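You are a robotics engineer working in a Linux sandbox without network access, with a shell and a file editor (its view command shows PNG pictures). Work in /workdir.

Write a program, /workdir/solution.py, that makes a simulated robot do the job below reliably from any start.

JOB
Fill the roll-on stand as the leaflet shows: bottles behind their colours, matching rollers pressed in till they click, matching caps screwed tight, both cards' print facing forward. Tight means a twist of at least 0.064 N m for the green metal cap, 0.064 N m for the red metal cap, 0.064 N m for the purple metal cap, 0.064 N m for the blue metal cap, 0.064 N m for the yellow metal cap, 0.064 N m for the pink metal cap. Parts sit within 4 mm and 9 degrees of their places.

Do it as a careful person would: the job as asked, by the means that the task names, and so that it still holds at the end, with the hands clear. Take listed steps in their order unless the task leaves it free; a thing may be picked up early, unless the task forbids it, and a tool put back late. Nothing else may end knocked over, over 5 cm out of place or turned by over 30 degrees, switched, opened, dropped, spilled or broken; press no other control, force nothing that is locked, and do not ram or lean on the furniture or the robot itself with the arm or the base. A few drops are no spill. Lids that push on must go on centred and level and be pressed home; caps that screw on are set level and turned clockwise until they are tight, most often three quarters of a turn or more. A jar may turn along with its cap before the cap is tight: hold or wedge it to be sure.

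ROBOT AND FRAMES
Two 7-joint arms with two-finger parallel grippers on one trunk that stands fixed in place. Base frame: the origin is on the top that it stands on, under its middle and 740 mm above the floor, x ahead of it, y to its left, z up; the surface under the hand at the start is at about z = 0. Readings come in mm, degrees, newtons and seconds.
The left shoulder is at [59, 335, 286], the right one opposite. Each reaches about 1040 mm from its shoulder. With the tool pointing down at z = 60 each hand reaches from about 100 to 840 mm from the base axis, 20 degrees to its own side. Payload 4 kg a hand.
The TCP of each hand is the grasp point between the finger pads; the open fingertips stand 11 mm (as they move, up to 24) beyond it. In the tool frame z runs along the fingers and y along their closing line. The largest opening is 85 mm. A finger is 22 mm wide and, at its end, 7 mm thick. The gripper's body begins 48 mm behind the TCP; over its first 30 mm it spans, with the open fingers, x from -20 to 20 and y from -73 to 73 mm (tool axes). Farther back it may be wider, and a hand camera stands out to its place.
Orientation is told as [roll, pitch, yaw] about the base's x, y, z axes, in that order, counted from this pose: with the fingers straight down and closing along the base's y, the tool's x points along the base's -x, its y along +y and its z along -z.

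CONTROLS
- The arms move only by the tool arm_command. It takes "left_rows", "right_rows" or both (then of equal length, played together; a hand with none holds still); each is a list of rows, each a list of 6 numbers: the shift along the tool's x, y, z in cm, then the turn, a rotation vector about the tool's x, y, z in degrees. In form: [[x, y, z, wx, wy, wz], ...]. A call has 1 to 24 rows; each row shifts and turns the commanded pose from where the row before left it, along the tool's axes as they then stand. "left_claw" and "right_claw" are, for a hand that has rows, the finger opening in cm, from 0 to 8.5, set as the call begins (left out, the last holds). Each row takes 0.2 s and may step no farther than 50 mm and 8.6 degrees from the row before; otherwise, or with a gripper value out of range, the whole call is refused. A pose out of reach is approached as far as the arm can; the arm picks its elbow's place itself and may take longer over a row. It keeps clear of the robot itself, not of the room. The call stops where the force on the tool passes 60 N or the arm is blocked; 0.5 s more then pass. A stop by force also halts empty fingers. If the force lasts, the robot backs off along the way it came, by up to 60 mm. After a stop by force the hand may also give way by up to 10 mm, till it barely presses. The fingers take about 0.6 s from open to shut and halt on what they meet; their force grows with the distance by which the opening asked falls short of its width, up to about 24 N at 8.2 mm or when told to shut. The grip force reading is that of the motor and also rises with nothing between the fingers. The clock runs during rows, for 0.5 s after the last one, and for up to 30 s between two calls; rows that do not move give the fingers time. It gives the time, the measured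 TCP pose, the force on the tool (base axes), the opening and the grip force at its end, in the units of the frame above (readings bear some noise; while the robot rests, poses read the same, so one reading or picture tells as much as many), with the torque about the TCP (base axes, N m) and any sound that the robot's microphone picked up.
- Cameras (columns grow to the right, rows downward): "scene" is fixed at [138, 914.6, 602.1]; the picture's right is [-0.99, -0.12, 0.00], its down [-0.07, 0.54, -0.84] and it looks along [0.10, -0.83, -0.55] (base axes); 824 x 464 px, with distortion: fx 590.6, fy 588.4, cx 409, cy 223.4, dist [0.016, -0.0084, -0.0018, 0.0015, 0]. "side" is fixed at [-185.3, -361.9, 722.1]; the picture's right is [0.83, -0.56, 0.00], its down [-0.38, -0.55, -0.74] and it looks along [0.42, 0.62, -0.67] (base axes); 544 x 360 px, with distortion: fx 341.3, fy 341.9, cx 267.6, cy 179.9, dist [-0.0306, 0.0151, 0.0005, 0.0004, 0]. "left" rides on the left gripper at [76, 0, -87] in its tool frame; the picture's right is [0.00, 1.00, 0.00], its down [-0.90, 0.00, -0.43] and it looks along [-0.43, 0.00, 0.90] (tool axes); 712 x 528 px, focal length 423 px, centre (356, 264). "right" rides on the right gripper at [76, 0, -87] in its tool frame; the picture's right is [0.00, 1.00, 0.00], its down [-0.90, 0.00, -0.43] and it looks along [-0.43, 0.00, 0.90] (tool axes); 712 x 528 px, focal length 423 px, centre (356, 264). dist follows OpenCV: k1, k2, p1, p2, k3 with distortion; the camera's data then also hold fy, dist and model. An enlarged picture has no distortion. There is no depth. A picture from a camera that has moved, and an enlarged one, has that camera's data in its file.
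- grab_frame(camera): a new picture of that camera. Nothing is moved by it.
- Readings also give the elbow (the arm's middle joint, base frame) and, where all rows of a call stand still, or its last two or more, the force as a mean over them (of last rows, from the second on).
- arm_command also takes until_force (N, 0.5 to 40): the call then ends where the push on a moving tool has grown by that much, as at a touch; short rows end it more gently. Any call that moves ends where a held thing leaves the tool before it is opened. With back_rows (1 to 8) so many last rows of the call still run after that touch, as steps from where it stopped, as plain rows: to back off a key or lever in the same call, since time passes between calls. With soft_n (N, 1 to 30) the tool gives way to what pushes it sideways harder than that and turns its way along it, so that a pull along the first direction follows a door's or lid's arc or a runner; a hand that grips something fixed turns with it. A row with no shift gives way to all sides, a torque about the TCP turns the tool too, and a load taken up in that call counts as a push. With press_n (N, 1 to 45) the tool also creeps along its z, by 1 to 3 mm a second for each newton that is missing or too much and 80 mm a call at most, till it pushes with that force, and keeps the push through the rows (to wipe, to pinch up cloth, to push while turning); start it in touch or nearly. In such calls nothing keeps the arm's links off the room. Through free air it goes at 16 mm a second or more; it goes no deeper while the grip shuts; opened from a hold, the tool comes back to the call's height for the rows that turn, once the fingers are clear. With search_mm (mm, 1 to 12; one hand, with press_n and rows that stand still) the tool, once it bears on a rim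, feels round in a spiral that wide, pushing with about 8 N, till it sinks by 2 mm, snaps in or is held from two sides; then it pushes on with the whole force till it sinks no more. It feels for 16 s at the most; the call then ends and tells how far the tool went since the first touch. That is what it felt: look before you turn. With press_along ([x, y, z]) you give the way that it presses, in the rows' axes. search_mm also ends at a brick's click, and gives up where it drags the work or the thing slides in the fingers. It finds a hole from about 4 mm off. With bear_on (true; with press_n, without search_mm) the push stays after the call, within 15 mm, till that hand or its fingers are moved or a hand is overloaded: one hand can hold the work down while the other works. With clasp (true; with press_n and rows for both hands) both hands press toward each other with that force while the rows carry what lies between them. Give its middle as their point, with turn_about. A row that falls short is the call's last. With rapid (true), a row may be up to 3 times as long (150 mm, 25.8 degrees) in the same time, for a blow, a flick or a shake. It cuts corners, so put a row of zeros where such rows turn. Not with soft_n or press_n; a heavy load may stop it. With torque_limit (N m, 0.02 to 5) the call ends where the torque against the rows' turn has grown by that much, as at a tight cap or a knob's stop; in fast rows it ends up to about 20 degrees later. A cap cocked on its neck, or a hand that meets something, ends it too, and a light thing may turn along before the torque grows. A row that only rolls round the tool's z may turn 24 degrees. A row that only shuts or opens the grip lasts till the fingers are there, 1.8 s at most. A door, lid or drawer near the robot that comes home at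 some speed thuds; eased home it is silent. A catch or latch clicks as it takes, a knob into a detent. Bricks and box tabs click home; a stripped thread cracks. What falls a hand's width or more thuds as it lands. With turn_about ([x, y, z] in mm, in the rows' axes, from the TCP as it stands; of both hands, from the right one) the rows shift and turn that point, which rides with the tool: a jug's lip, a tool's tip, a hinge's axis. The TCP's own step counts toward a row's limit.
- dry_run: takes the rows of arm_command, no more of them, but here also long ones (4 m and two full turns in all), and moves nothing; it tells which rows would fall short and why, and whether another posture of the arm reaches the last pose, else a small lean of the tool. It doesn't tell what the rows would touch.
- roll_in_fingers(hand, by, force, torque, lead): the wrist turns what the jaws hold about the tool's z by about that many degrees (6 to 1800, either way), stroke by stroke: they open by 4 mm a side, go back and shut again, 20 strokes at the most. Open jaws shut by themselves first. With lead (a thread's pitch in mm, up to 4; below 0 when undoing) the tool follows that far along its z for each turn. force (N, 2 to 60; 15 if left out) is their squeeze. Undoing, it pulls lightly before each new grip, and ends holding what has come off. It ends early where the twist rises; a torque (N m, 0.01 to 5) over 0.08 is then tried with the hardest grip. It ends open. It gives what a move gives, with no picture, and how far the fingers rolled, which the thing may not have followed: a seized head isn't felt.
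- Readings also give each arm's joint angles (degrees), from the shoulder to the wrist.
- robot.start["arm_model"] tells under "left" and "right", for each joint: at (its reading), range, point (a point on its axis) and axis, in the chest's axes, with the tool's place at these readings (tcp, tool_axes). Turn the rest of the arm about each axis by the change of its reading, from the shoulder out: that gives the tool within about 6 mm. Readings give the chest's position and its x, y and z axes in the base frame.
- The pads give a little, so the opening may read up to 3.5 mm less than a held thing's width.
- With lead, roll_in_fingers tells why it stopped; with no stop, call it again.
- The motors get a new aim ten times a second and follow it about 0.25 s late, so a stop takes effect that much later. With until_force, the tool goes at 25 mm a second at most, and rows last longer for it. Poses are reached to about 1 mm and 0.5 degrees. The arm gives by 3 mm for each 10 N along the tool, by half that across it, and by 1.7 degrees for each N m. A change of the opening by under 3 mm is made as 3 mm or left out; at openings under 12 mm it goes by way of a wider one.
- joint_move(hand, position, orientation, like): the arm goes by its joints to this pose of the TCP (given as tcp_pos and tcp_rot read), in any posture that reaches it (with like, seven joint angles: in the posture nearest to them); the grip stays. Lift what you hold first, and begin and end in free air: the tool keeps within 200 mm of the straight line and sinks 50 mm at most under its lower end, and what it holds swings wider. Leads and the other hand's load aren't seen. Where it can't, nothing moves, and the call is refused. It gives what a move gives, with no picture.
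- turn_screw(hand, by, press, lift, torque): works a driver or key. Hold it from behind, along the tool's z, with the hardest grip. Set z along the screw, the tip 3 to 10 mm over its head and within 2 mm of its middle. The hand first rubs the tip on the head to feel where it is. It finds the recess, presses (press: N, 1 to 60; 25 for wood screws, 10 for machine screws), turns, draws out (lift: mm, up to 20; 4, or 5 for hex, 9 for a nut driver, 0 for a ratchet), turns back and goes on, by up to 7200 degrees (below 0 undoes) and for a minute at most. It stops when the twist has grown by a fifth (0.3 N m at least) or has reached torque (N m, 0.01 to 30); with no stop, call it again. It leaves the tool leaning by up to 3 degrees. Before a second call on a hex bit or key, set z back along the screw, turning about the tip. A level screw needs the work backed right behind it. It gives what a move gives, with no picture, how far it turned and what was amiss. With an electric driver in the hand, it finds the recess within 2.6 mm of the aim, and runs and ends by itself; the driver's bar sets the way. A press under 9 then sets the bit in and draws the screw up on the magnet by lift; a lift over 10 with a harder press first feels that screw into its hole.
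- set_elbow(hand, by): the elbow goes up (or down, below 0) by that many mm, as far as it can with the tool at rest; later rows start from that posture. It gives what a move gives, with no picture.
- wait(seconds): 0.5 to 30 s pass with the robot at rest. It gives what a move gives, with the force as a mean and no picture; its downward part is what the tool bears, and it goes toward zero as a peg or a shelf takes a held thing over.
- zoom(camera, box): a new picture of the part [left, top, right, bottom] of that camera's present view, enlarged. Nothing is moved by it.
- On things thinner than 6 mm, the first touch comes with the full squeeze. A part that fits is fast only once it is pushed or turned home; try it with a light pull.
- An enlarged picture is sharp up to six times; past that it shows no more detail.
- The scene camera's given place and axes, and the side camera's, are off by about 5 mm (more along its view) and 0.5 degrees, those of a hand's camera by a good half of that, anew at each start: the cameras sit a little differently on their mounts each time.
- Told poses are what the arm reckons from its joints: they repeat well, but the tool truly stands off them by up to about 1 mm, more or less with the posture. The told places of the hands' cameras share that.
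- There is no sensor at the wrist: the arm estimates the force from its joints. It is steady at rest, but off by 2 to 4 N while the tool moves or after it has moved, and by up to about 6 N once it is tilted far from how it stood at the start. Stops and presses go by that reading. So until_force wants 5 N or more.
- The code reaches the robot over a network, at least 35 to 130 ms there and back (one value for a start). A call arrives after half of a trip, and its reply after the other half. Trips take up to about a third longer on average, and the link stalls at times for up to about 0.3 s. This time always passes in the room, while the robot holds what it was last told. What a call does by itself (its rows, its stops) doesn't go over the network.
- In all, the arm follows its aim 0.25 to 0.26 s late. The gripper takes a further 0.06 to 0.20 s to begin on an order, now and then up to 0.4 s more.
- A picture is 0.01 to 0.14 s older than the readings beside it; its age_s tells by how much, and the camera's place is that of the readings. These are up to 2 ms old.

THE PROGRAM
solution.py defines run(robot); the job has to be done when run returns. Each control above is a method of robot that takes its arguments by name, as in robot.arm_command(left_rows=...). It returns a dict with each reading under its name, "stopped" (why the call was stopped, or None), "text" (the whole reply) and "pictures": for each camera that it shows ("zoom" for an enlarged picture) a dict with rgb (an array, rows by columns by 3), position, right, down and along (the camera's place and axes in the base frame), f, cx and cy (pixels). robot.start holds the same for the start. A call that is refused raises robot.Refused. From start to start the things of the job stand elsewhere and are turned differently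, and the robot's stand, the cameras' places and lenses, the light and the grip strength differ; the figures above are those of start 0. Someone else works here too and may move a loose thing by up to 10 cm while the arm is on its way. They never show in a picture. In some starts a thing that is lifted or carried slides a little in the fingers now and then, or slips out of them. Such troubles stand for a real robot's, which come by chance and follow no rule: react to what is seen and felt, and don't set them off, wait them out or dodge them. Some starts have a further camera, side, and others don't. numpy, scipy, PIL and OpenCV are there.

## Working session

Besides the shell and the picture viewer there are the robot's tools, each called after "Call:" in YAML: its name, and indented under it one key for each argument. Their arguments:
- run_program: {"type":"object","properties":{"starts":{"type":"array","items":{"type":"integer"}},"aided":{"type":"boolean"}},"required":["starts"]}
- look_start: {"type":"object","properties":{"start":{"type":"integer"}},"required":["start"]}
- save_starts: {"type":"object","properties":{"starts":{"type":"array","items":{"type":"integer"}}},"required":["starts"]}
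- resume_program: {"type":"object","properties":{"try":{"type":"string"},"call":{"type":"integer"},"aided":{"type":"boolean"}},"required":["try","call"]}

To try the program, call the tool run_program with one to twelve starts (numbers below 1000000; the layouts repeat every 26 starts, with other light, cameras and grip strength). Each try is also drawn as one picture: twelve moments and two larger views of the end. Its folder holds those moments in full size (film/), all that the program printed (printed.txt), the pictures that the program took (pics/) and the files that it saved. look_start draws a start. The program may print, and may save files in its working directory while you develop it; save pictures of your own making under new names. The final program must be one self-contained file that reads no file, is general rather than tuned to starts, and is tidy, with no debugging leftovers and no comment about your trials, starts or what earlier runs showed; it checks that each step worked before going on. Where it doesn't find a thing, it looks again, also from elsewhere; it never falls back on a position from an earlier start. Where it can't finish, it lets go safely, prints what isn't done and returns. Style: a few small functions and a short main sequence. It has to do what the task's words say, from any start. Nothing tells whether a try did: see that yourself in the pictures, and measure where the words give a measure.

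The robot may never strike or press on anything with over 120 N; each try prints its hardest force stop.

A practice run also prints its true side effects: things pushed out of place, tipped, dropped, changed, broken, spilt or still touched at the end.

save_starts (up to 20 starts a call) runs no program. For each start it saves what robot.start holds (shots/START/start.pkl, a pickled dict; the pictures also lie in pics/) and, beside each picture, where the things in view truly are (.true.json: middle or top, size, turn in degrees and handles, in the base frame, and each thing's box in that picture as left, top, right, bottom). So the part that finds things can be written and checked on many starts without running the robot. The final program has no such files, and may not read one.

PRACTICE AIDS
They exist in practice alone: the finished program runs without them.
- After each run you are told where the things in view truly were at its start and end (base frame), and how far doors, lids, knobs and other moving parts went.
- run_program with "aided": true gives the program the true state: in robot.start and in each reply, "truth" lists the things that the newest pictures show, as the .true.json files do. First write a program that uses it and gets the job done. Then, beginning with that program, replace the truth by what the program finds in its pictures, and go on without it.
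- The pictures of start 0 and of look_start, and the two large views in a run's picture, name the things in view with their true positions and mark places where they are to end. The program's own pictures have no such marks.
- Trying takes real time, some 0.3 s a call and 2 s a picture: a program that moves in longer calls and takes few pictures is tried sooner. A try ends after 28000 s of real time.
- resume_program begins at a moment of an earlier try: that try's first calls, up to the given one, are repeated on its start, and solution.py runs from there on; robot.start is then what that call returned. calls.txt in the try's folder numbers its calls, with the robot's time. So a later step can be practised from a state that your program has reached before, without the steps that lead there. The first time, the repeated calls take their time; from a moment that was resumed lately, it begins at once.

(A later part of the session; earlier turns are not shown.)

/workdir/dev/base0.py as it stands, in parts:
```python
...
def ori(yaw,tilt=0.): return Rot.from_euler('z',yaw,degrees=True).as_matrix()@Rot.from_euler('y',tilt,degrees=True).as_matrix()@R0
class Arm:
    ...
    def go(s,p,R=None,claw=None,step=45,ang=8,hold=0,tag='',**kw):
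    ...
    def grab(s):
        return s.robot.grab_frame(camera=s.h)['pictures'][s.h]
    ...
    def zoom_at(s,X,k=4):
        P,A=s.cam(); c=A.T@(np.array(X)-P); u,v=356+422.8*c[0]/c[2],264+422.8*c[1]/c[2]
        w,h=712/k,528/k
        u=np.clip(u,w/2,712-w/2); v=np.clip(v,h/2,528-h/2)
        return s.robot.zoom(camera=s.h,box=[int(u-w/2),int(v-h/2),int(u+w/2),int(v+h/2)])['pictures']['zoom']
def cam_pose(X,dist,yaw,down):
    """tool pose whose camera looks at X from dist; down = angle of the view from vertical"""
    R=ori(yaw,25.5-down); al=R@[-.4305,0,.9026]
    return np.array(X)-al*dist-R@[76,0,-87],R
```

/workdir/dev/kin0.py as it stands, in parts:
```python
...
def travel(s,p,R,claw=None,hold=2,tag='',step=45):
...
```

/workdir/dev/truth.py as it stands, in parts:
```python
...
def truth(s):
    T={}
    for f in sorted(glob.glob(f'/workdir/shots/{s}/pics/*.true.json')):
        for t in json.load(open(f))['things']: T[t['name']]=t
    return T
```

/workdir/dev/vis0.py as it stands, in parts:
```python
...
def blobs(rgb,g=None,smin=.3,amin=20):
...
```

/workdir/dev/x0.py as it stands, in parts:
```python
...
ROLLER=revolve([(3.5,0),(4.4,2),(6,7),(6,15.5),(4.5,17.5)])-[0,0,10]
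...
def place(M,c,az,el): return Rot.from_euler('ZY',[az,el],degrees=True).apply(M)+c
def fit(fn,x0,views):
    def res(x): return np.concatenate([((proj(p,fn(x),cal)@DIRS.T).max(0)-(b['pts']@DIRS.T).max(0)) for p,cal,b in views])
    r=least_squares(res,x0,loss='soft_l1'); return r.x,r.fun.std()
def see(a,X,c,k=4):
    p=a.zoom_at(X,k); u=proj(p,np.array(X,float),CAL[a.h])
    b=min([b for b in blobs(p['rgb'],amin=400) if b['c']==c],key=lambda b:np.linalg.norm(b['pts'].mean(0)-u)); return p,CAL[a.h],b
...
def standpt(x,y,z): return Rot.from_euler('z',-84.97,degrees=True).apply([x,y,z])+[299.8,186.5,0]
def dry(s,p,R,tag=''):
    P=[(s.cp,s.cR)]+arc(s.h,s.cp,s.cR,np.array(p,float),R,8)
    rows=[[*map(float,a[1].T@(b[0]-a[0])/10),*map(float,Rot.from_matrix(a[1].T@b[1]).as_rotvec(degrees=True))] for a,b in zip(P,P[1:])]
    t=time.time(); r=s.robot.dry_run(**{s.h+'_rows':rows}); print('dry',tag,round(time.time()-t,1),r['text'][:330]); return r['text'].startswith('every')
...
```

```bash
cd /workdir; ls; ls dev runs; wc -l dev/*.py; cat dev/base0.py dev/kin0.py
```

```text
dev
pics
runs
shots
solution.py
start0
dev:
base0.py
c1.py
c2.py
e1.py
e2.py
e3.py
e4.py
e5.py
e6.py
e7.py
e8.py
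g1.py
kin0.py
m0.png
m12.png
m18.png
m24.png
m6.png
mont.py
r1.py
truth.py
v.png
vis0.py
x0.py

runs:
003_start0
004_start0
005_start0
007_start0
008_start0
009_start0
010_start0
011_start0
012_start0
013_start0
014_start0
   56 dev/base0.py
   23 dev/c1.py
   66 dev/c2.py
   12 dev/e1.py
   15 dev/e2.py
   13 dev/e3.py
   37 dev/e4.py
   17 dev/e5.py
   17 dev/e6.py
   22 dev/e7.py
   36 dev/e8.py
   22 dev/g1.py
   46 dev/kin0.py
   12 dev/mont.py
   12 dev/r1.py
    6 dev/truth.py
   26 dev/vis0.py
   26 dev/x0.py
  464 total
import numpy as np, cv2, time, pickle
from scipy.spatial.transform import Rotation as Rot
np.set_printoptions(precision=2, suppress=True, linewidth=200)
R0=np.diag([-1.,1.,-1.])
def rpy2R(r): return Rot.from_euler('xyz',r,degrees=True).as_matrix()@R0
def R2rpy(R): return Rot.from_matrix(R@R0.T).as_euler('xyz',degrees=True)
def ori(yaw,tilt=0.): return Rot.from_euler('z',yaw,degrees=True).as_matrix()@Rot.from_euler('y',tilt,degrees=True).as_matrix()@R0
class Arm:
    def __init__(s,robot,h):
        s.robot,s.h=robot,h; s.upd(robot.start); s.sync()
    def upd(s,r):
        s.r=r; s.p=np.array(r[s.h+'_tcp_pos']); s.R=rpy2R(r[s.h+'_tcp_rot']); s.F=np.array(r[s.h+'_contact_force']); s.M=np.array(r[s.h+'_moment']); s.w=r[s.h+'_opening']; s.q=np.array(r[s.h+'_joint angles'])
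    def sync(s): s.cp,s.cR=s.p.copy(),s.R.copy()
    def rows(s,p,R,step=45,ang=8):
        p=np.array(p,float)
        rv=Rot.from_matrix(s.cR.T@R).as_rotvec()
        n=int(max(1,np.ceil(np.linalg.norm(p-s.cp)/step),np.ceil(np.degrees(np.linalg.norm(rv))/ang)))
        out=[];Rk=s.cR
        for k in range(n):
            out.append([*(Rk.T@(p-s.cp)/n/10),*np.degrees(rv/n)]); Rk=Rk@Rot.from_rotvec(rv/n).as_matrix()
        return [[float(v) for v in r] for r in out]
    def go(s,p,R=None,claw=None,step=45,ang=8,hold=0,tag='',**kw):
        R=s.cR if R is None else R
        rows=s.rows(p,R,step,ang)+[[0]*6]*hold
        t=time.time()
        for i in range(0,len(rows),24):
            a={s.h+'_rows':rows[i:i+24],**kw}
            if claw is not None: a[s.h+'_claw']=claw/10
            r=s.robot.arm_command(**a); s.upd(r)
            if r['stopped']: break
        s.cp,s.cR=np.array(p,float),R
        s.show(tag,t)
        if r['stopped']: s.sync()
        return r
    def show(s,tag,t):
        r=s.r
        extra=[l for l in r['text'].split('\n') if not l.startswith(('left_','right_','chest','time','left joints','right joints'))]
        print(f"[{r['time']:.1f}] {tag} p{s.p.round(1)} e{(s.p-s.cp).round(1)} F{s.F} M{s.M} w{s.w} gf{r[s.h+'_gripper_force']}",extra or '')
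        assert 'out of reach' not in r['text']
    def jm(s,p,R,**kw):
        t=time.time()
        r=s.robot.joint_move(hand=s.h,position=[float(v) for v in p],orientation=[float(v) for v in R2rpy(R)],**kw); s.upd(r); s.cp,s.cR=np.array(p,float),R; s.show('jm',t); return r
    def grab(s):
        return s.robot.grab_frame(camera=s.h)['pictures'][s.h]
    def cam(s):
        P=s.p+s.R@[76,0,-87]; A=s.R@np.array([[0,1,0],[-.9026,0,-.4305],[-.4305,0,.9026]]).T
        return P,A
    def zoom_at(s,X,k=4):
        P,A=s.cam(); c=A.T@(np.array(X)-P); u,v=356+422.8*c[0]/c[2],264+422.8*c[1]/c[2]
        w,h=712/k,528/k
        u=np.clip(u,w/2,712-w/2); v=np.clip(v,h/2,528-h/2)
        return s.robot.zoom(camera=s.h,box=[int(u-w/2),int(v-h/2),int(u+w/2),int(v+h/2)])['pictures']['zoom']
def cam_pose(X,dist,yaw,down):
    """tool pose whose camera looks at X from dist; down = angle of the view from vertical"""
    R=ori(yaw,25.5-down); al=R@[-.4305,0,.9026]
    return np.array(X)-al*dist-R@[76,0,-87],R
BASE={'left':np.array([60.,330.]),'right':np.array([60.,-330.])}
def wrap(a): return (a+180)%360-180
def joints(h,p,R):
    W=p-309.5*R[:,2]; d=W[:2]-BASE[h]; rho=np.hypot(*d); dz=W[2]-285.8; D=np.hypot(rho,dz)
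    if not 110<D<735: return None
    az=np.arctan2(d[1],d[0]); j4=np.pi-np.arccos((421**2+314.5**2-D*D)/(2*421*314.5))
    j2=np.pi/2-np.arctan2(dz,rho)-np.arccos((421**2+D*D-314.5**2)/(2*421*D))
    F=Rot.from_euler('ZY',[az,j2+j4]).as_matrix()
    M=F.T@R
    j6=np.arccos(np.clip(M[2,2],-1,1)); j5=np.arctan2(M[1,2],M[0,2]); j7=np.arctan2(M[2,1],-M[2,0])+np.pi
    s=1 if h=='left' else -1
    return wrap(np.degrees([-s*az,j2,0,j4,s*j5,j6,s*j7]))
def split(h,p,R):
    """wrist azimuth, lean vector and spin of the tool"""
    z=R[:,2]; ax=np.cross([0,0,-1],z); n=np.linalg.norm(ax); lean=ax/max(n,1e-9)*np.arctan2(n,-z[2])
    U=Rot.from_rotvec(-lean).as_matrix()@R
    d=(p-309.5*z)[:2]-BASE[h]; az=np.degrees(np.arctan2(d[1],d[0]))
    return az,lean,wrap(np.degrees(np.arctan2(U[1,0],U[0,0]))-az)
def arc(h,p0,R0_,p1,R1,n):
    a0,l0,s0=split(h,p0,R0_); a1,l1,s1=split(h,p1,R1)
    r0=np.hypot(*((p0-309.5*R0_[:,2])[:2]-BASE[h])); r1=np.hypot(*((p1-309.5*R1[:,2])[:2]-BASE[h]))
    out=[]
    for t in np.linspace(0,1,n+1)[1:]:
        a=a0+(a1-a0)*t; R=Rot.from_rotvec(l0+(l1-l0)*t).as_matrix()@ori(a+s0+(s1-s0)*t+180)
        xy=BASE[h]+(r0+(r1-r0)*t)*np.array([np.cos(np.radians(a)),np.sin(np.radians(a))])+309.5*R[:2,2]
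        out.append((np.array([*xy,p0[2]+(p1[2]-p0[2])*t]),R))
    return out
def travel(s,p,R,claw=None,hold=2,tag='',step=45):
    p=np.array(p,float)
    n=1
    while True:
        P=[(s.cp,s.cR)]+arc(s.h,s.cp,s.cR,p,R,n)
        rows=[[*(a[1].T@(b[0]-a[0])/10),*Rot.from_matrix(a[1].T@b[1]).as_rotvec(degrees=True)] for a,b in zip(P,P[1:])]
        A=np.array(rows); k=max(np.linalg.norm(A[:,:3],axis=1).max()*10/step,np.linalg.norm(A[:,3:],axis=1).max()/8.4)
        if k<=1: break
        n=int(np.ceil(n*k))
    rows=A.tolist()+[[0]*6]*hold; t=time.time()
    for i in range(0,len(rows),24):
        a={s.h+'_rows':rows[i:i+24]}
        if claw is not None: a[s.h+'_claw']=claw/10
        r=s.robot.arm_command(**a); s.upd(r)
        if r['stopped']: break
    s.cp,s.cR=p,R; s.show(tag,t)
    if r['stopped']: s.sync()
    return r
Arm.travel=travel
```

```bash
cd /workdir; cat dev/vis0.py dev/x0.py dev/e8.py dev/truth.py dev/mont.py
```

```text
import numpy as np, cv2
from scipy.spatial.transform import Rotation as Rot
from scipy.optimize import least_squares
HUES=dict(green=(141,22),red=(0,10),purple=(274,22),blue=(218,20),yellow=(49,8),pink=(335,12))
def gains(rgb):
    f=rgb[::4,::4].reshape(-1,3).astype('f'); mx,mn=f.max(1),f.min(1)
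    g=f[(mx-mn<.2*mx)&(mx>50)&(mx<245)]
    return np.median(g.mean(1,keepdims=True)/g,0)
def blobs(rgb,g=None,smin=.3,amin=20):
    g=gains(rgb) if g is None else g
    hsv=cv2.cvtColor(cv2.GaussianBlur(rgb.astype('f'),(0,0),.7)*g.astype('f'),cv2.COLOR_RGB2HSV); H,S,V=cv2.split(hsv); out=[]
    for c,(h,tol) in HUES.items():
        m=((np.abs((H-h+180)%360-180)<tol)&(S>smin)&(S*V>18)).astype('u1')
        n,lab,st,_=cv2.connectedComponentsWithStats(m)
        for i in range(1,n):
            if st[i,4]<amin: continue
            x,y,w,hh,a=st[i]; sub=(lab[y:y+hh,x:x+w]==i).astype('u1')
            ct=max(cv2.findContours(sub,cv2.RETR_EXTERNAL,cv2.CHAIN_APPROX_NONE)[0],key=len)[:,0]+[x+.5,y+.5]
            out.append(dict(c=c,pts=ct,area=a,edge=x==0 or y==0 or x+w==m.shape[1] or y+hh==m.shape[0]))
    return out
DIRS=np.array([[np.cos(a),np.sin(a)] for a in np.arange(24)*np.pi/12])
def proj(p,X,cal=None,R=None):
    P=p['position']; A=np.c_[p['right'],p['down'],p['along']]
    u,_,vt=np.linalg.svd(A); A=u@vt
    if cal is not None: P=P+A@cal[:3]; A=A@Rot.from_rotvec(cal[3:6],degrees=True).as_matrix()
    c=(X-P)@A; return c[...,:2]/c[...,2:]*p['f']+[p['cx'],p['cy']]
CAL=dict(left=np.array([1.98,.16,4.07,.38,-.13,.01]),right=np.array([1.54,-.43,1.92,.37,-.02,-.09]))
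def revolve(prof,n=32):
    a=np.arange(n)*2*np.pi/n
    return np.vstack([np.c_[r*np.cos(a),r*np.sin(a),np.full(n,z)] for r,z in prof])
ROLLER=revolve([(3.5,0),(4.4,2),(6,7),(6,15.5),(4.5,17.5)])-[0,0,10]
CAP=revolve([(9.5,0),(9.5,29.2),(8.7,30)])-[0,0,15]
def place(M,c,az,el): return Rot.from_euler('ZY',[az,el],degrees=True).apply(M)+c
def fit(fn,x0,views):
    def res(x): return np.concatenate([((proj(p,fn(x),cal)@DIRS.T).max(0)-(b['pts']@DIRS.T).max(0)) for p,cal,b in views])
    r=least_squares(res,x0,loss='soft_l1'); return r.x,r.fun.std()
def see(a,X,c,k=4):
    p=a.zoom_at(X,k); u=proj(p,np.array(X,float),CAL[a.h])
    b=min([b for b in blobs(p['rgb'],amin=400) if b['c']==c],key=lambda b:np.linalg.norm(b['pts'].mean(0)-u)); return p,CAL[a.h],b
def fine(s,p,R=None,tag='fine',**k):
    R=s.cR if R is None else R; p=np.array(p,float)
    s.go(p,R,hold=2,tag=tag,**k)
    for i in range(2):
        if np.linalg.norm(s.p-p)<.25: break
        s.sync(); s.go(p,R,hold=2,tag='  corr')
Arm.fine=fine
def standpt(x,y,z): return Rot.from_euler('z',-84.97,degrees=True).apply([x,y,z])+[299.8,186.5,0]
def dry(s,p,R,tag=''):
    P=[(s.cp,s.cR)]+arc(s.h,s.cp,s.cR,np.array(p,float),R,8)
    rows=[[*map(float,a[1].T@(b[0]-a[0])/10),*map(float,Rot.from_matrix(a[1].T@b[1]).as_rotvec(degrees=True))] for a,b in zip(P,P[1:])]
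    t=time.time(); r=s.robot.dry_run(**{s.h+'_rows':rows}); print('dry',tag,round(time.time()-t,1),r['text'][:330]); return r['text'].startswith('every')
Arm.dry=dry
def run(robot):
    L,A=Arm(robot,'left'),Arm(robot,'right'); K=standpt(0,-22,0)
    L.travel([-50,650,400],ori(80))
    for k in range(2):
        r=robot.arm_command(right_rows=[[0,0,0,0,0,20]]*5); A.upd(r); print('roll',A.q,r['time'])
    A.sync(); r=robot.set_elbow(hand='right',by=200); A.upd(r); print('elbow',A.q,r['time'],A.p-A.cp,r['text'][-80:])
    A.jm([300,50,250],ori(170))
    B=np.array([129,276,0.])
    A.travel([200,220,200],ori(148),claw=36)
    for t in (0,10,20,30):
        R=ori(148,t); ok=A.dry(B+[0,0,48]-12*R[:,2],R,t)
        if ok: break
    assert ok
    p=B+[0,0,48]-12*R[:,2]
    A.travel(p+[0,0,70],R); A.go(p,hold=2); A.go(p,claw=0,hold=4); A.zoom_at(B+[0,0,45],3)
    A.go(p+[0,0,60]); R2=ori(185,t); q=K+[0,0,56]-12*R2[:,2]
    A.travel(q+[0,0,52],R2); A.go(q+[0,0,30],hold=2); A.go(q-[0,0,6],until_force=5,tag='down'); A.go(A.cp,claw=32,hold=3); A.go(A.cp+[0,0,80])
    X=np.array([170,-166,6.]); V=[]
    A.travel([330,-100,200],ori(-90),claw=26)
    A.travel(*cam_pose(X,200,-90,-10)); V.append(see(A,X,'yellow',6))
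    A.travel(*cam_pose(X,200,-11,-10)); V.append(see(A,X,'yellow',6))
    x,e=fit(lambda x:place(ROLLER,x[:3],x[3],90),[*X,-11],V); print('roller',x,e)
    a=np.array([np.cos(np.radians(x[3])),np.sin(np.radians(x[3])),0]); c=np.array([x[0],x[1],6])
    R=ori(x[3],45); p=c+a*(8.5-10)+R[:,0]*3.3-24*R[:,2]
    A.travel(p+[0,0,60],R); A.go(p,hold=2); A.go(A.cp,claw=0,hold=5,tag='grip')
    hold=A.R.T@(c-A.p)
    A.go(p+[0,0,130]); R2=ori(160,-45)
    A.travel(K+[0,0,130]-R2@hold,R2); A.go(K+[0,0,90]-R2@hold,R2,hold=2); A.zoom_at(K+[0,0,85],6)
    A.go(K+[0,0,68]-R2@hold,until_force=5,tag='in',step=4); print('centre z',(A.p+R2@hold)[2])
    A.go(A.cp,claw=24,hold=3); A.go(A.cp-A.cR[:,2]*40); A.zoom_at(K+[0,0,80],6)
    A.travel(K+[0,0,135],ori(160),claw=0); A.go(K+[0,0,116],hold=2)
    for z in np.arange(112,88,-2.):
        A.go(K+[0,0,z],hold=2,tag=f'tip {z-24}')
        if A.F[2]>30: break
    A.go(K+[0,0,150]); A.zoom_at(K+[0,0,80],6)
    A.travel([230,10,200],ori(-150),claw=36); A.grab()
import pickle, json, glob, numpy as np
def truth(s):
    T={}
    for f in sorted(glob.glob(f'/workdir/shots/{s}/pics/*.true.json')):
        for t in json.load(open(f))['things']: T[t['name']]=t
    return T
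import sys,cv2,numpy as np,glob
# usage: mont.py out cols scale files...
out,cols,sc=sys.argv[1],int(sys.argv[2]),float(sys.argv[3])
fs=sys.argv[4:]
ims=[]
for f in fs:
    im=cv2.imread(f); im=cv2.resize(im,None,fx=sc,fy=sc,interpolation=cv2.INTER_AREA)
    cv2.putText(im,f.split('/')[-1][:-4],(3,14),0,.45,(0,255,255),1); ims.append(im)
H=max(i.shape[0] for i in ims);W=max(i.shape[1] for i in ims)
ims=[cv2.copyMakeBorder(i,0,H-i.shape[0],0,W-i.shape[1],0) for i in ims]
while len(ims)%cols: ims.append(ims[0]*0)
cv2.imwrite(out,np.vstack([np.hstack(ims[i:i+cols]) for i in range(0,len(ims),cols)]))
```

View /workdir/start0/pics/000_scene.png

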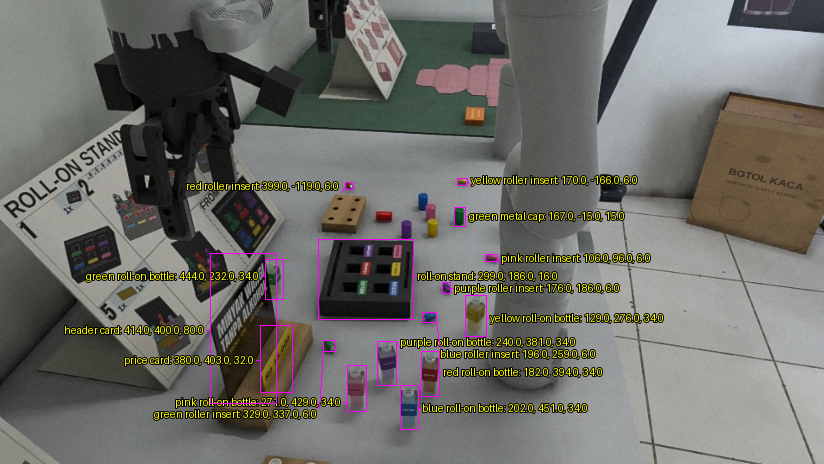

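```bash
cd /workdir; cat dev/c2.py; python3 -c "
import sys; sys.path.insert(0,'dev')
from truth import truth
import json
T=truth(0)
for k,v in T.items(): print(k, {a:b for a,b in v.items() if a not in('name','box')})
"
```

```text
import sys,pickle; sys.path.insert(0,'dev')
from vis0 import *
np.set_printoptions(precision=2,suppress=True,linewidth=200)
D=pickle.load(open('runs/007_start0/cal.pkl','rb'))
GR=dict(green=(-1,1),red=(0,1),purple=(1,1),blue=(-1,0),yellow=(0,0),pink=(1,0))
def lab(c,st,g):
    i,j=GR[c]; q=np.array([[i*g[0]+a*g[2]/2,-43+j*g[1]+b*g[3]/2,32+st[3]] for a in(-1,1) for b in(-1,1)])
    return Rot.from_euler('z',st[2],degrees=True).apply(q)+[st[0],st[1],0]
st0=[299,186,-85,0]; g0=[48,48,34,12]; obs=[]
for k,(h,p,P,R,q) in enumerate(D):
    B=blobs(p['rgb'],amin=300)
    for c in GR:
        u=proj(p,lab(c,st0,g0)); cand=[b for b in B if b['c']==c and not b['edge'] and np.linalg.norm(b['pts'].mean(0)-u.mean(0))<30]
        if cand:
            b=max(cand,key=lambda b:b['area']); s=(b['pts']@DIRS.T).max(0); e=s-(u@DIRS.T).max(0)
            if np.abs(e[:12]+e[12:]).max()<7: obs.append((k,c,s))
print(len(obs),np.bincount([o[0] for o in obs]))
def res(x,extra=None,ks=None):
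    out=[]
    for k,c,s in obs:
        if ks is not None and k not in ks: continue
        h,p=D[k][:2]; cal=x[9:15] if h=='left' else x[15:21]
        if extra is not None: cal=cal+extra
        out.append((proj(p,lab(c,x[:4],x[4:8]),cal)@DIRS.T).max(0)+x[8]-s)
    return np.concatenate(out)
x0=np.r_[st0,g0,0,np.zeros(12)]
r=least_squares(res,x0,loss='soft_l1'); x=r.x; print(x[:4],x[4:9],x[9:15],x[15:],res(x).std())
for k in sorted({o[0] for o in obs}):
    e=least_squares(lambda t:res(x,np.r_[t,0,0,0],[k]),np.zeros(3),loss='soft_l1'); p=D[k][1]
    print(k,D[k][0],np.c_[p['right'],p['down'],p['along']]@e.x,e.fun.std().round(2),D[k][4], D[k][3].T@(p['position']-D[k][2]))
print('----')
def cen(pts):
    m=cv2.moments(cv2.convexHull(pts.astype('f'))); return np.array([m['m10'],m['m01']])/m['m00']
ob=[]
for k,(h,p,P,R,q) in enumerate(D):
    B=blobs(p['rgb'],amin=300)
    for kk,c,s in obs:
        if kk==k:
            u=proj(p,lab(c,st0,g0)); b=max([b for b in B if b['c']==c and np.linalg.norm(b['pts'].mean(0)-u.mean(0))<30],key=lambda b:b['area']); ob.append((k,c,cen(b['pts'])))
def res2(x,extra=None,ks=None):
    out=[]
    for k,c,s in ob:
        if ks is not None and k not in ks: continue
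        h,p=D[k][:2]; cal=x[6:13] if h=='left' else x[13:20]
        if extra is not None: cal=cal+extra
        p=dict(p,f=p['f']*(1+cal[6]/100))
        out.append(proj(p,lab(c,x[:4],[*x[4:6],34,12]).mean(0),cal)-s)
    return np.concatenate(out)
r=least_squares(res2,np.r_[st0,48,48,np.zeros(14)]); x=r.x; print(x[:6],x[6:13],x[13:],r.fun.std())
for k in sorted({o[0] for o in obs}):
    e=least_squares(lambda t:res2(x,np.r_[t,0,0,0,0],[k]),np.zeros(3)); p=D[k][1]
    print(k,D[k][0],np.c_[p['right'],p['down'],p['along']]@e.x,e.fun.std().round(2))
print('====')
N=len(D)
def res3(x,usef):
    out=[]
    for k,c,s in ob:
        h,p=D[k][:2]; cal=x[6:13] if h=='left' else x[13:20]
        e=x[20+6*k:26+6*k]
        p=dict(p,f=p['f']*(1+usef*cal[6]/100),position=p['position']+e[:3])
        out.append((proj(p,lab(c,x[:4],[*x[4:6],34,12]).mean(0),cal[:6]+np.r_[0,0,0,e[3:]])-s)/.12)
    E=x[20:].reshape(-1,6)/[.4,.4,.4,.04,.04,.04]
    return np.r_[np.concatenate(out),E.ravel(),x[6:20]/np.tile([3,3,3,.5,.5,.5,2],2)]
for usef in (0,1):
    r=least_squares(res3,np.r_[st0,48,48,np.zeros(14+6*N)],args=(usef,)); x=r.x; print(x[:6],x[6:13],x[13:20],r.fun[:2*len(ob)].std()*.12,r.cost)
    if not usef: print(np.c_[x[20:].reshape(-1,6),[d[1]['position'] for d in D]])
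roll-on stand {'centre': [299.0, 186.0, 16.0], 'size': [160.0, 136.0, 32.0], 'yaw': -85.0, 'tilt': 0, 'foot_top_z': [0.0, 32.0]}
green roll-on bottle {'centre': [444.0, 232.0, 34.0], 'size': [20.0, 20.0, 67.0], 'yaw': -99.0, 'tilt': 0, 'foot_top_z': [0.0, 67.0]}
red roll-on bottle {'centre': [182.0, 394.0, 34.0], 'size': [20.0, 20.0, 67.0], 'yaw': -90.0, 'tilt': 0, 'foot_top_z': [0.0, 67.0]}
purple roll-on bottle {'centre': [240.0, 381.0, 34.0], 'size': [20.0, 20.0, 67.0], 'yaw': -67.0, 'tilt': 0, 'foot_top_z': [0.0, 67.0]}
blue roll-on bottle {'centre': [202.0, 451.0, 34.0], 'size': [20.0, 20.0, 67.0], 'yaw': -83.0, 'tilt': 0, 'foot_top_z': [0.0, 67.0]}
yellow roll-on bottle {'centre': [129.0, 276.0, 34.0], 'size': [20.0, 20.0, 67.0], 'yaw': -122.0, 'tilt': 0, 'foot_top_z': [0.0, 67.0]}
pink roll-on bottle {'centre': [271.0, 429.0, 34.0], 'size': [20.0, 20.0, 67.0], 'yaw': -86.0, 'tilt': 0, 'foot_top_z': [0.0, 67.0]}
header card {'centre': [414.0, 400.0, 80.0], 'size': [140.0, 2.0, 150.0], 'yaw': -95.0, 'tilt': 0, 'foot_top_z': [5.0, 155.0]}
price card {'centre': [380.0, 403.0, 32.0], 'size': [90.0, 2.0, 54.0], 'yaw': -95.0, 'tilt': 0, 'foot_top_z': [5.0, 59.0]}
green roller insert {'centre': [329.0, 337.0, 6.0], 'size': [12.0, 12.0, 20.0], 'yaw': -130.0, 'tilt': 90, 'foot_top_z': [0.0, 12.0]}
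red roller insert {'centre': [399.0, -119.0, 6.0], 'size': [12.0, 12.0, 20.0], 'yaw': -135.0, 'tilt': 90, 'foot_top_z': [0.0, 12.0]}
purple roller insert {'centre': [176.0, 186.0, 6.0], 'size': [12.0, 12.0, 20.0], 'yaw': 22.0, 'tilt': 90, 'foot_top_z': [0.0, 12.0]}
blue roller insert {'centre': [196.0, 259.0, 6.0], 'size': [12.0, 12.0, 20.0], 'yaw': 119.0, 'tilt': 90, 'foot_top_z': [0.0, 12.0]}
yellow roller insert {'centre': [170.0, -166.0, 6.0], 'size': [12.0, 12.0, 20.0], 'yaw': 79.0, 'tilt': 90, 'foot_top_z': [0.0, 12.0]}
pink roller insert {'centre': [106.0, 96.0, 6.0], 'size': [12.0, 12.0, 20.0], 'yaw': 86.0, 'tilt': 90, 'foot_top_z': [0.0, 12.0]}
green metal cap {'centre': [167.0, -15.0, 15.0], 'size': [19.0, 19.0, 30.0], 'yaw': -94.0, 'tilt': 0, 'foot_top_z': [0.0, 30.0]}
```

```bash
cd /workdir; cut -c1-150 runs/008_start0/calls.txt | head -40; cat runs/008_start0/printed.txt | cut -c1-220 | head -40; cat dev/e5.py dev/e6.py dev/e7.py
```

```text
1 5.0 s arm_command
2 7.7 s arm_command
3 13.1 s arm_command
4 13.8 s arm_command
5 15.4 s arm_command
6 15.4 s zoom
7 16.8 s arm_command
8 17.9 s arm_command
9 19.1 s arm_command
10 21.2 s arm_command
11 21.2 s zoom
12 22.2 s arm_command
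13 23.8 s arm_command
14 24.9 s arm_command
15 26.0 s arm_command
16 26.1 s zoom
17 28.6 s arm_command
18 30.3 s arm_command
19 31.3 s arm_command
20 31.3 s zoom
21 31.4 s zoom
22 33.3 s arm_command
23 36.1 s arm_command
24 36.1 s zoom
25 38.4 s arm_command
26 38.4 s zoom
27 41.9 s arm_command
28 41.9 s zoom
29 43.2 s arm_command
30 44.4 s arm_command
31 45.5 s arm_command
32 45.6 s zoom
33 47.7 s arm_command
34 47.8 s zoom
35 48.9 s arm_command
36 49.0 s zoom
37 52.4 s arm_command
38 53.6 s arm_command
39 54.7 s arm_command
40 55.8 s arm_command
[5.0 3.5s]  left p[329.5 500.4 349.5] err[-0.5  0.4 -0.5] rerr[ 0.03 -0.09  0.  ] F[-0.3 -2.   2.7] M[0.39 0.03 0.05] w85.1 gf0.1  
[7.7 2.0s]  left p[389.  423.  171.3] err[-0.36 -0.06 -0.92] rerr[0.26 0.13 0.18] F[ 1.1 -2.7  2.2] M[ 0.66  0.15 -0.13] w85.1 gf0.1  
[13.8 5.4s]  right p[400.3 180.2 248.9] err[ 0.3  0.2 -1.1] rerr[0.13 0.18 0.2 ] F[-1.6  0.1 -0.9] M[-0.01 -0.3  -0.18] w40.3 gf0.1  
[15.4 1.2s]  right p[444.1 231.9 138.8] err[ 0.1 -0.1 -1.2] rerr[0.03 0.2  0.2 ] F[-2.3 -1.2 -0.1] M[ 0.18 -0.45 -0.03] w40.3 gf0.1  
[16.8 1.0s] fine right p[443.9 232.1  62.5] err[-0.1  0.1 -1.5] rerr[0.03 0.2  0.2 ] F[-1.1 -0.1  0.4] M[ 0.03 -0.39 -0.19] w40.3 gf0.0  
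[17.9 0.8s]   corr right p[443.9 232.1  65.5] err[-0.1  0.1  1.5] rerr[ 0.15 -0.33 -0.3 ] F[-1.  -0.2  0.2] M[ 0.12 -0.2  -0.21] w40.3 gf0.1  
[19.1 1.0s]   corr right p[444.1 232.   62.9] err[ 0.1  0.  -1.1] rerr[0.13 0.18 0.2 ] F[-1.1 -0.7  0.9] M[ 0.21 -0.16 -0.05] w40.3 gf0.1  
[21.2 3.1s] grip right p[444.1 232.   63.1] err[ 0.1  0.  -0.9] rerr[0.13 0.18 0.2 ] F[-1.  -0.8  1.3] M[ 0.22 -0.16 -0.05] w20.0 gf24.1  
[22.2 1.7s]  right p[444.6 232.4 124.2] err[ 0.6  0.4 -0.8] rerr[0.03 0.2  0.2 ] F[ 0.7 -0.7 -1.9] M[ 0.25 -0.04 -0.06] w20.0 gf23.7  
[23.8 2.3s] fine right p[321.3 236.5 108.5] err[-0.19 -0.09 -1.5 ] rerr[-0.01  0.1   0.  ] F[-0.7  0.  -1.4] M[ 0.04 -0.18 -0.31] w20.0 gf24.0  
[24.9 1.6s]   corr right p[322.6 236.5 110.9] err[ 1.11 -0.09  0.9 ] rerr[-0.01  0.1   0.  ] F[-1.1 -0.5 -1.6] M[ 0.13 -0.22 -0.24] w20.0 gf23.7  
[26.0 2.0s]   corr right p[321.  236.8 109.6] err[-0.49  0.21 -0.4 ] rerr[-0.01  0.1   0.  ] F[-1.3 -1.2 -1.8] M[ 0.1  -0.23 -0.15] w20.0 gf23.5  
[28.6 4.0s] down right p[321.6 236.5  71.2] err[ 0.11 -0.09 11.2 ] rerr[-0.01  0.1   0.  ] F[-0.8 -1.   0.4] M[ 0.   -0.17 -0.06] w20.0 gf23.6 stopped in row 2 (right hand): the force on the tool changed by as much as wa
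[30.3 1.8s] open right p[321.6 236.5  71.2] err[0. 0. 0.] rerr[0. 0. 0.] F[-0.7 -0.5 -0.1] M[ 0.01 -0.18 -0.06] w31.8 gf0.0  
[31.3 1.3s]  right p[321.  236.6 150.3] err[-0.49  0.01  0.3 ] rerr[-0.07 -0.31 -0.  ] F[-1.8 -1.3 -2.3] M[ 0.28 -0.47 -0.21] w31.8 gf0.0  
[33.3 1.8s]  right p[348.7  50.8 200.6] err[-1.3  0.8  0.6] rerr[ 0.06 -0.31  0.1 ] F[-0.1 -0.4 -0.1] M[ 0.13 -0.1  -0.08] w25.9 gf0.2  
[36.1 2.2s]  right p[ 399.3 -119.3  100.9] err[-0.47  0.47  0.84] rerr[-0.07 -0.21 -0.09] F[-1.3  0.3  0.6] M[ 0.11 -0.45 -0.11] w25.9 gf0.0  
[38.4 1.8s]  right p[ 400.2 -118.3  101. ] err[0.11 0.7  0.94] rerr[-0.3  -0.2   0.07] F[-1.2  0.  -1. ] M[-0.04 -0.21 -0.06] w25.9 gf0.1  
roller [ 399.82 -118.75    6.77  135.66] 1.031068952301664
[ 0.51 -0.49 -0.71] [-0.72  0.7   0.  ]
[41.9 2.6s]  right p[ 390.5 -109.3   86.6] err[0.07 0.27 1.3 ] rerr[-0.04 -0.24  0.29] F[-1.2  1.   1.5] M[ 0.03 -0.24 -0.3 ] w25.9 gf0.1  
[43.2 1.1s] fine right p[ 390.5 -109.7   26. ] err[ 0.07 -0.13  0.7 ] rerr[-0.09 -0.19  0.32] F[-1.   0.8  2. ] M[ 0.17 -0.14 -0.15] w25.9 gf0.1  
[44.4 1.0s]   corr right p[ 390.5 -109.6   26. ] err[ 0.07 -0.03  0.7 ] rerr[-0.09 -0.19 -0.18] F[-0.7  0.3  1.4] M[ 0.25 -0.2  -0.16] w25.9 gf0.0  
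[45.5 1.1s]   corr right p[ 390.7 -109.8   24.9] err[ 0.27 -0.23 -0.4 ] rerr[-0.09 -0.19 -0.18] F[-0.4  0.3  2.3] M[ 0.24 -0.02 -0.19] w25.9 gf0.1  
[47.7 2.0s] grip right p[ 390.3 -109.1   25.5] err[-0.13  0.47  0.2 ] rerr[-0.13  0.27 -0.24] F[1.  0.4 2.6] M[ 0.14  0.14 -0.31] w12.6 gf23.5  
[48.9 1.5s]  right p[ 390.7 -109.4  154.8] err[ 0.27  0.17 -0.5 ] rerr[ 0.02  0.12 -0.03] F[ 1.2  1.3 -0.4] M[-0.11  0.02 -0.31] w12.6 gf23.8  
[-0. -0.  1.]
[52.4 4.8s]  right p[339.6 230.2 143.4] err[-0.23  0.18 -0.19] rerr[ 0.17  0.05 -0.14] F[-3.1 -2.4  0. ] M[ 0.38 -0.27 -0.32] w12.6 gf24.2  
[53.6 1.5s] fine right p[339.4 230.  105. ] err[-0.43 -0.02 -0.59] rerr[ 0.07 -0.02 -0.07] F[-1.7 -2.1 -0.8] M[ 0.45  0.07 -0.24] w12.6 gf23.9  
[54.7 1.8s]   corr right p[340.3 230.4 106.2] err[0.47 0.38 0.61] rerr[ 0.1   0.07 -0.07] F[-1.4 -2.5 -2. ] M[ 0.5   0.2  -0.32] w12.6 gf23.6  
[55.8 1.4s]   corr right p[339.9 230.1 105.3] err[ 0.07  0.08 -0.29] rerr[ 0.13 -0.05 -0.14] F[-1.8 -2.7 -2.1] M[ 0.51  0.14 -0.43] w12.6 gf23.5  
[-4.16  0.09 23.38] [-0.71  0.   -0.71]
def run(robot):
    A=Arm(robot,'right'); rng=np.random.default_rng(0)
    A.jm([380,-50,200],ori(-150))
    def go(p,prof):
        d=A.cR.T@(p-A.cp)/10; rows=[[*(d*f).tolist(),0,0,0] for f in prof]
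        r=robot.arm_command(right_rows=rows); A.upd(r); A.cp=p; return A.p-p
    f=lambda v:round(float(v),1)
    print('z stairs',[f(go(A.cp+[0,0,.25*sg],[1])[2]) for sg in [1]*10+[-1]*10])
    print('x stairs',[f(go(A.cp+[.25*sg,0,0],[1])[0]) for sg in [1]*10+[-1]*10])
    for tag,prof in (('abrupt',[.5,.5]),('eased+2',[.15,.3,.3,.15,.07,.03,0,0]),('creep',[.15,.3,.3,.15,.05,.02,.01,.01,.005,.005])):
        print(tag,[f(go(A.cp+[0,0,sg],prof)[2]) for sg in [30,-30]*4])
    print('z 1.5 + holds',[f(go(A.cp+[0,0,1.5*sg],[1,0,0])[2]) for sg in [1,-1,1,-1,1,1,-1,-1]])
    o=[]
    for sg in [1]*6+[-1]*6:
        R=ori(0.15*sg)@R0.T@A.cR; r=robot.arm_command(right_rows=[[0,0,0,0,0,-.15*sg]]); A.upd(r); A.cR=R; o.append(f(Rot.from_matrix(A.R@R.T).as_rotvec(degrees=True)[2]))
    print('yaw',o)
    print(r['text'][-200:])
def run(robot):
    L,A=Arm(robot,'left'),Arm(robot,'right'); K=standpt(-48,26,0)
    p0=A.p.copy()
    A.go(p0-[0,0,5],hold=2)
    for i in range(6,17):
        A.go(p0-[0,0,i],hold=2,tag=f'bottom {82-i}')
        if i in (8,10,12,14): L.zoom_at(K+[0,0,80],6)
        if A.F[2]>14: break
    A.go(A.cp+[0,0,1],hold=1)
    A.go(A.cp,claw=24,hold=3); L.zoom_at(K+[0,0,80],6)
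    A.go(A.cp-A.cR[:,2]*40); L.zoom_at(K+[0,0,80],6)
    A.travel(K+[0,0,135],ori(160),claw=0); A.zoom_at(K+[0,0,80],4)
    A.go(K+[0,0,120],hold=2)
    for z in np.arange(118,102,-1.):
        A.go(K+[0,0,z],hold=2,tag=f'tip {z-24}')
        if A.F[2]>35: break
    A.go(K+[0,0,150]); L.zoom_at(K+[0,0,80],6)
def run(robot):
    L,A=Arm(robot,'left'),Arm(robot,'right'); K=standpt(-48,26,0)
    A.jm(K+[0,0,150],ori(160))
    A.go(K+[0,0,115],hold=1)
    for f in (18,24,30):
        A.go(A.cp,hold=6,press_n=f,tag=f'press {f}'); A.sync()
    L.zoom_at(K+[0,0,80],6)
    A.jm(K+[0,0,160],ori(160))
    X=np.array([167,-15,15.]); V=[]
    A.travel(X+[0,0,150],ori(-150),claw=36)
    A.travel(*cam_pose(X,200,-150,20)); V.append(see(A,X,'green',5))
    A.travel(*cam_pose(X,200,-90,20)); V.append(see(A,X,'green',5))
    x,e=fit(lambda x:place(CAP,x[:3],0,0),X,V); print('cap',x,e)
    A.travel([x[0],x[1],100],ori(-100)); A.go([x[0],x[1],35],hold=2); A.go(A.cp,claw=0,hold=4,tag='grip'); A.zoom_at(X,3)
    A.go([x[0],x[1],150]); A.travel(K+[0,0,150],ori(-100)); A.go(K+[0,0,112],hold=2,tag='over'); L.zoom_at(K+[0,0,80],6)
    A.go(K+[0,0,75],until_force=5,tag='touch'); print('cap bottom',A.p[2]-35); L.zoom_at(K+[0,0,80],6)
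    for k in range(18):
        A.go(A.cp,ori(-100-20*(k+1)) if k<14 else ori(-380-5*(k-13)),hold=2,tag=f'turn {20*k+20}',press_n=5)
        A.cp[2]=A.p[2]
        if k%5==4: L.zoom_at(K+[0,0,80],6)
        if abs(A.M[2])>.6: break
    L.zoom_at(K+[0,0,80],3)
```

```bash
cd /workdir; cat > /tmp/t.py <<'E'
import sys,pickle; sys.path.insert(0,'dev')
from vis0 import *
S=pickle.load(open('shots/0/start.pkl','rb'))
for cam in ('right','side'):
    p=S['pictures'][cam]
    for b in blobs(p['rgb'],amin=30):
        u=b['pts'].mean(0); d=np.c_[p['right'],p['down'],p['along']]@[(u[0]-p['cx'])/p['f'],(u[1]-p['cy'])/p['f'],1]
        X=p['position']+d*(15-p['position'][2])/d[2]
        if b['c']=='purple': print(cam,b['c'],b['area'],X.round())
E
python3 /tmp/t.py
cat > dev/e9.py <<'E'
def run(robot):
    L,A=Arm(robot,'left'),Arm(robot,'right'); K=standpt(48,26,0)
    L.travel([250,640,400],ori(180+58))
    B=np.array([240,381,0.]); t=20
    A.travel([300,200,250],ori(-67,t),claw=36)
    R=ori(-67,t); p=B+[0,0,48]-12*R[:,2]
    A.dry(p,R)
    A.travel(p+[0,0,70],R); A.go(p,hold=2); A.go(p,claw=0,hold=4); A.zoom_at(B+[0,0,45],3)
    A.go(p+[0,0,80]); R2=ori(-85,t); q=K+[0,0,56]-12*R2[:,2]
    A.travel(q+[0,0,72],R2); A.go(q+[0,0,30],hold=2); A.go(q-[0,0,6],until_force=5,tag='down'); A.go(A.cp,claw=32,hold=3); A.go(A.cp+[0,0,80])
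    X=np.array([176,186,6.]); V=[]
    A.travel(*cam_pose(X,200,-68,-10),claw=26); V.append(see(A,X,'purple',6))
    A.travel(*cam_pose(X,200,-130,-10)); V.append(see(A,X,'purple',6))
    x,e=fit(lambda x:place(ROLLER,x[:3],x[3],90),[*X,-68],V); print('roller',x,e)
    a=np.array([np.cos(np.radians(x[3])),np.sin(np.radians(x[3])),0]); c=np.array([x[0],x[1],6])
    R=ori(x[3],45); p=c+a*(8.5-10)+R[:,0]*3.3-24*R[:,2]
    A.travel(p+[0,0,60],R); A.go(p,hold=2); A.go(A.cp,claw=0,hold=5,tag='grip')
    hold=A.R.T@(c-A.p)
    A.go(p+[0,0,130]); R2=ori(-170,-45)
    A.travel(K+[0,0,130]-R2@hold,R2); A.go(K+[0,0,90]-R2@hold,R2,hold=2); A.zoom_at(K+[0,0,85],6)
    A.go(K+[0,0,68]-R2@hold,until_force=5,tag='in',step=4); print('centre z',(A.p+R2@hold)[2])
    A.go(A.cp,claw=24,hold=3); A.go(A.cp-A.cR[:,2]*40); A.zoom_at(K+[0,0,80],6)
    A.travel(K+[0,0,135],ori(-120),claw=0); A.go(K+[0,0,116],hold=2)
    for z in np.arange(112,84,-2.):
        A.go(K+[0,0,z],hold=2,tag=f'tip {z-24}')
        if A.F[2]>32: break
    A.go(K+[0,0,150]); A.zoom_at(K+[0,0,80],6)
    A.travel([230,10,200],ori(-150),claw=36); A.grab()
E
cat dev/base0.py dev/kin0.py dev/vis0.py dev/x0.py dev/e9.py > solution.py
```

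```text
right purple 473 [260.  42.  15.]
right purple 554 [313. 143.  15.]
right purple 191 [566.  70.  15.]
right purple 100 [585. 257.  15.]
right purple 119 [586.  71.  15.]
right purple 112 [831.  62.  15.]
side purple 33 [254. 400.  15.]
side purple 32 [595.  99.  15.]
side purple 55 [323. 150.  15.]
side purple 57 [260.  41.  15.]
```

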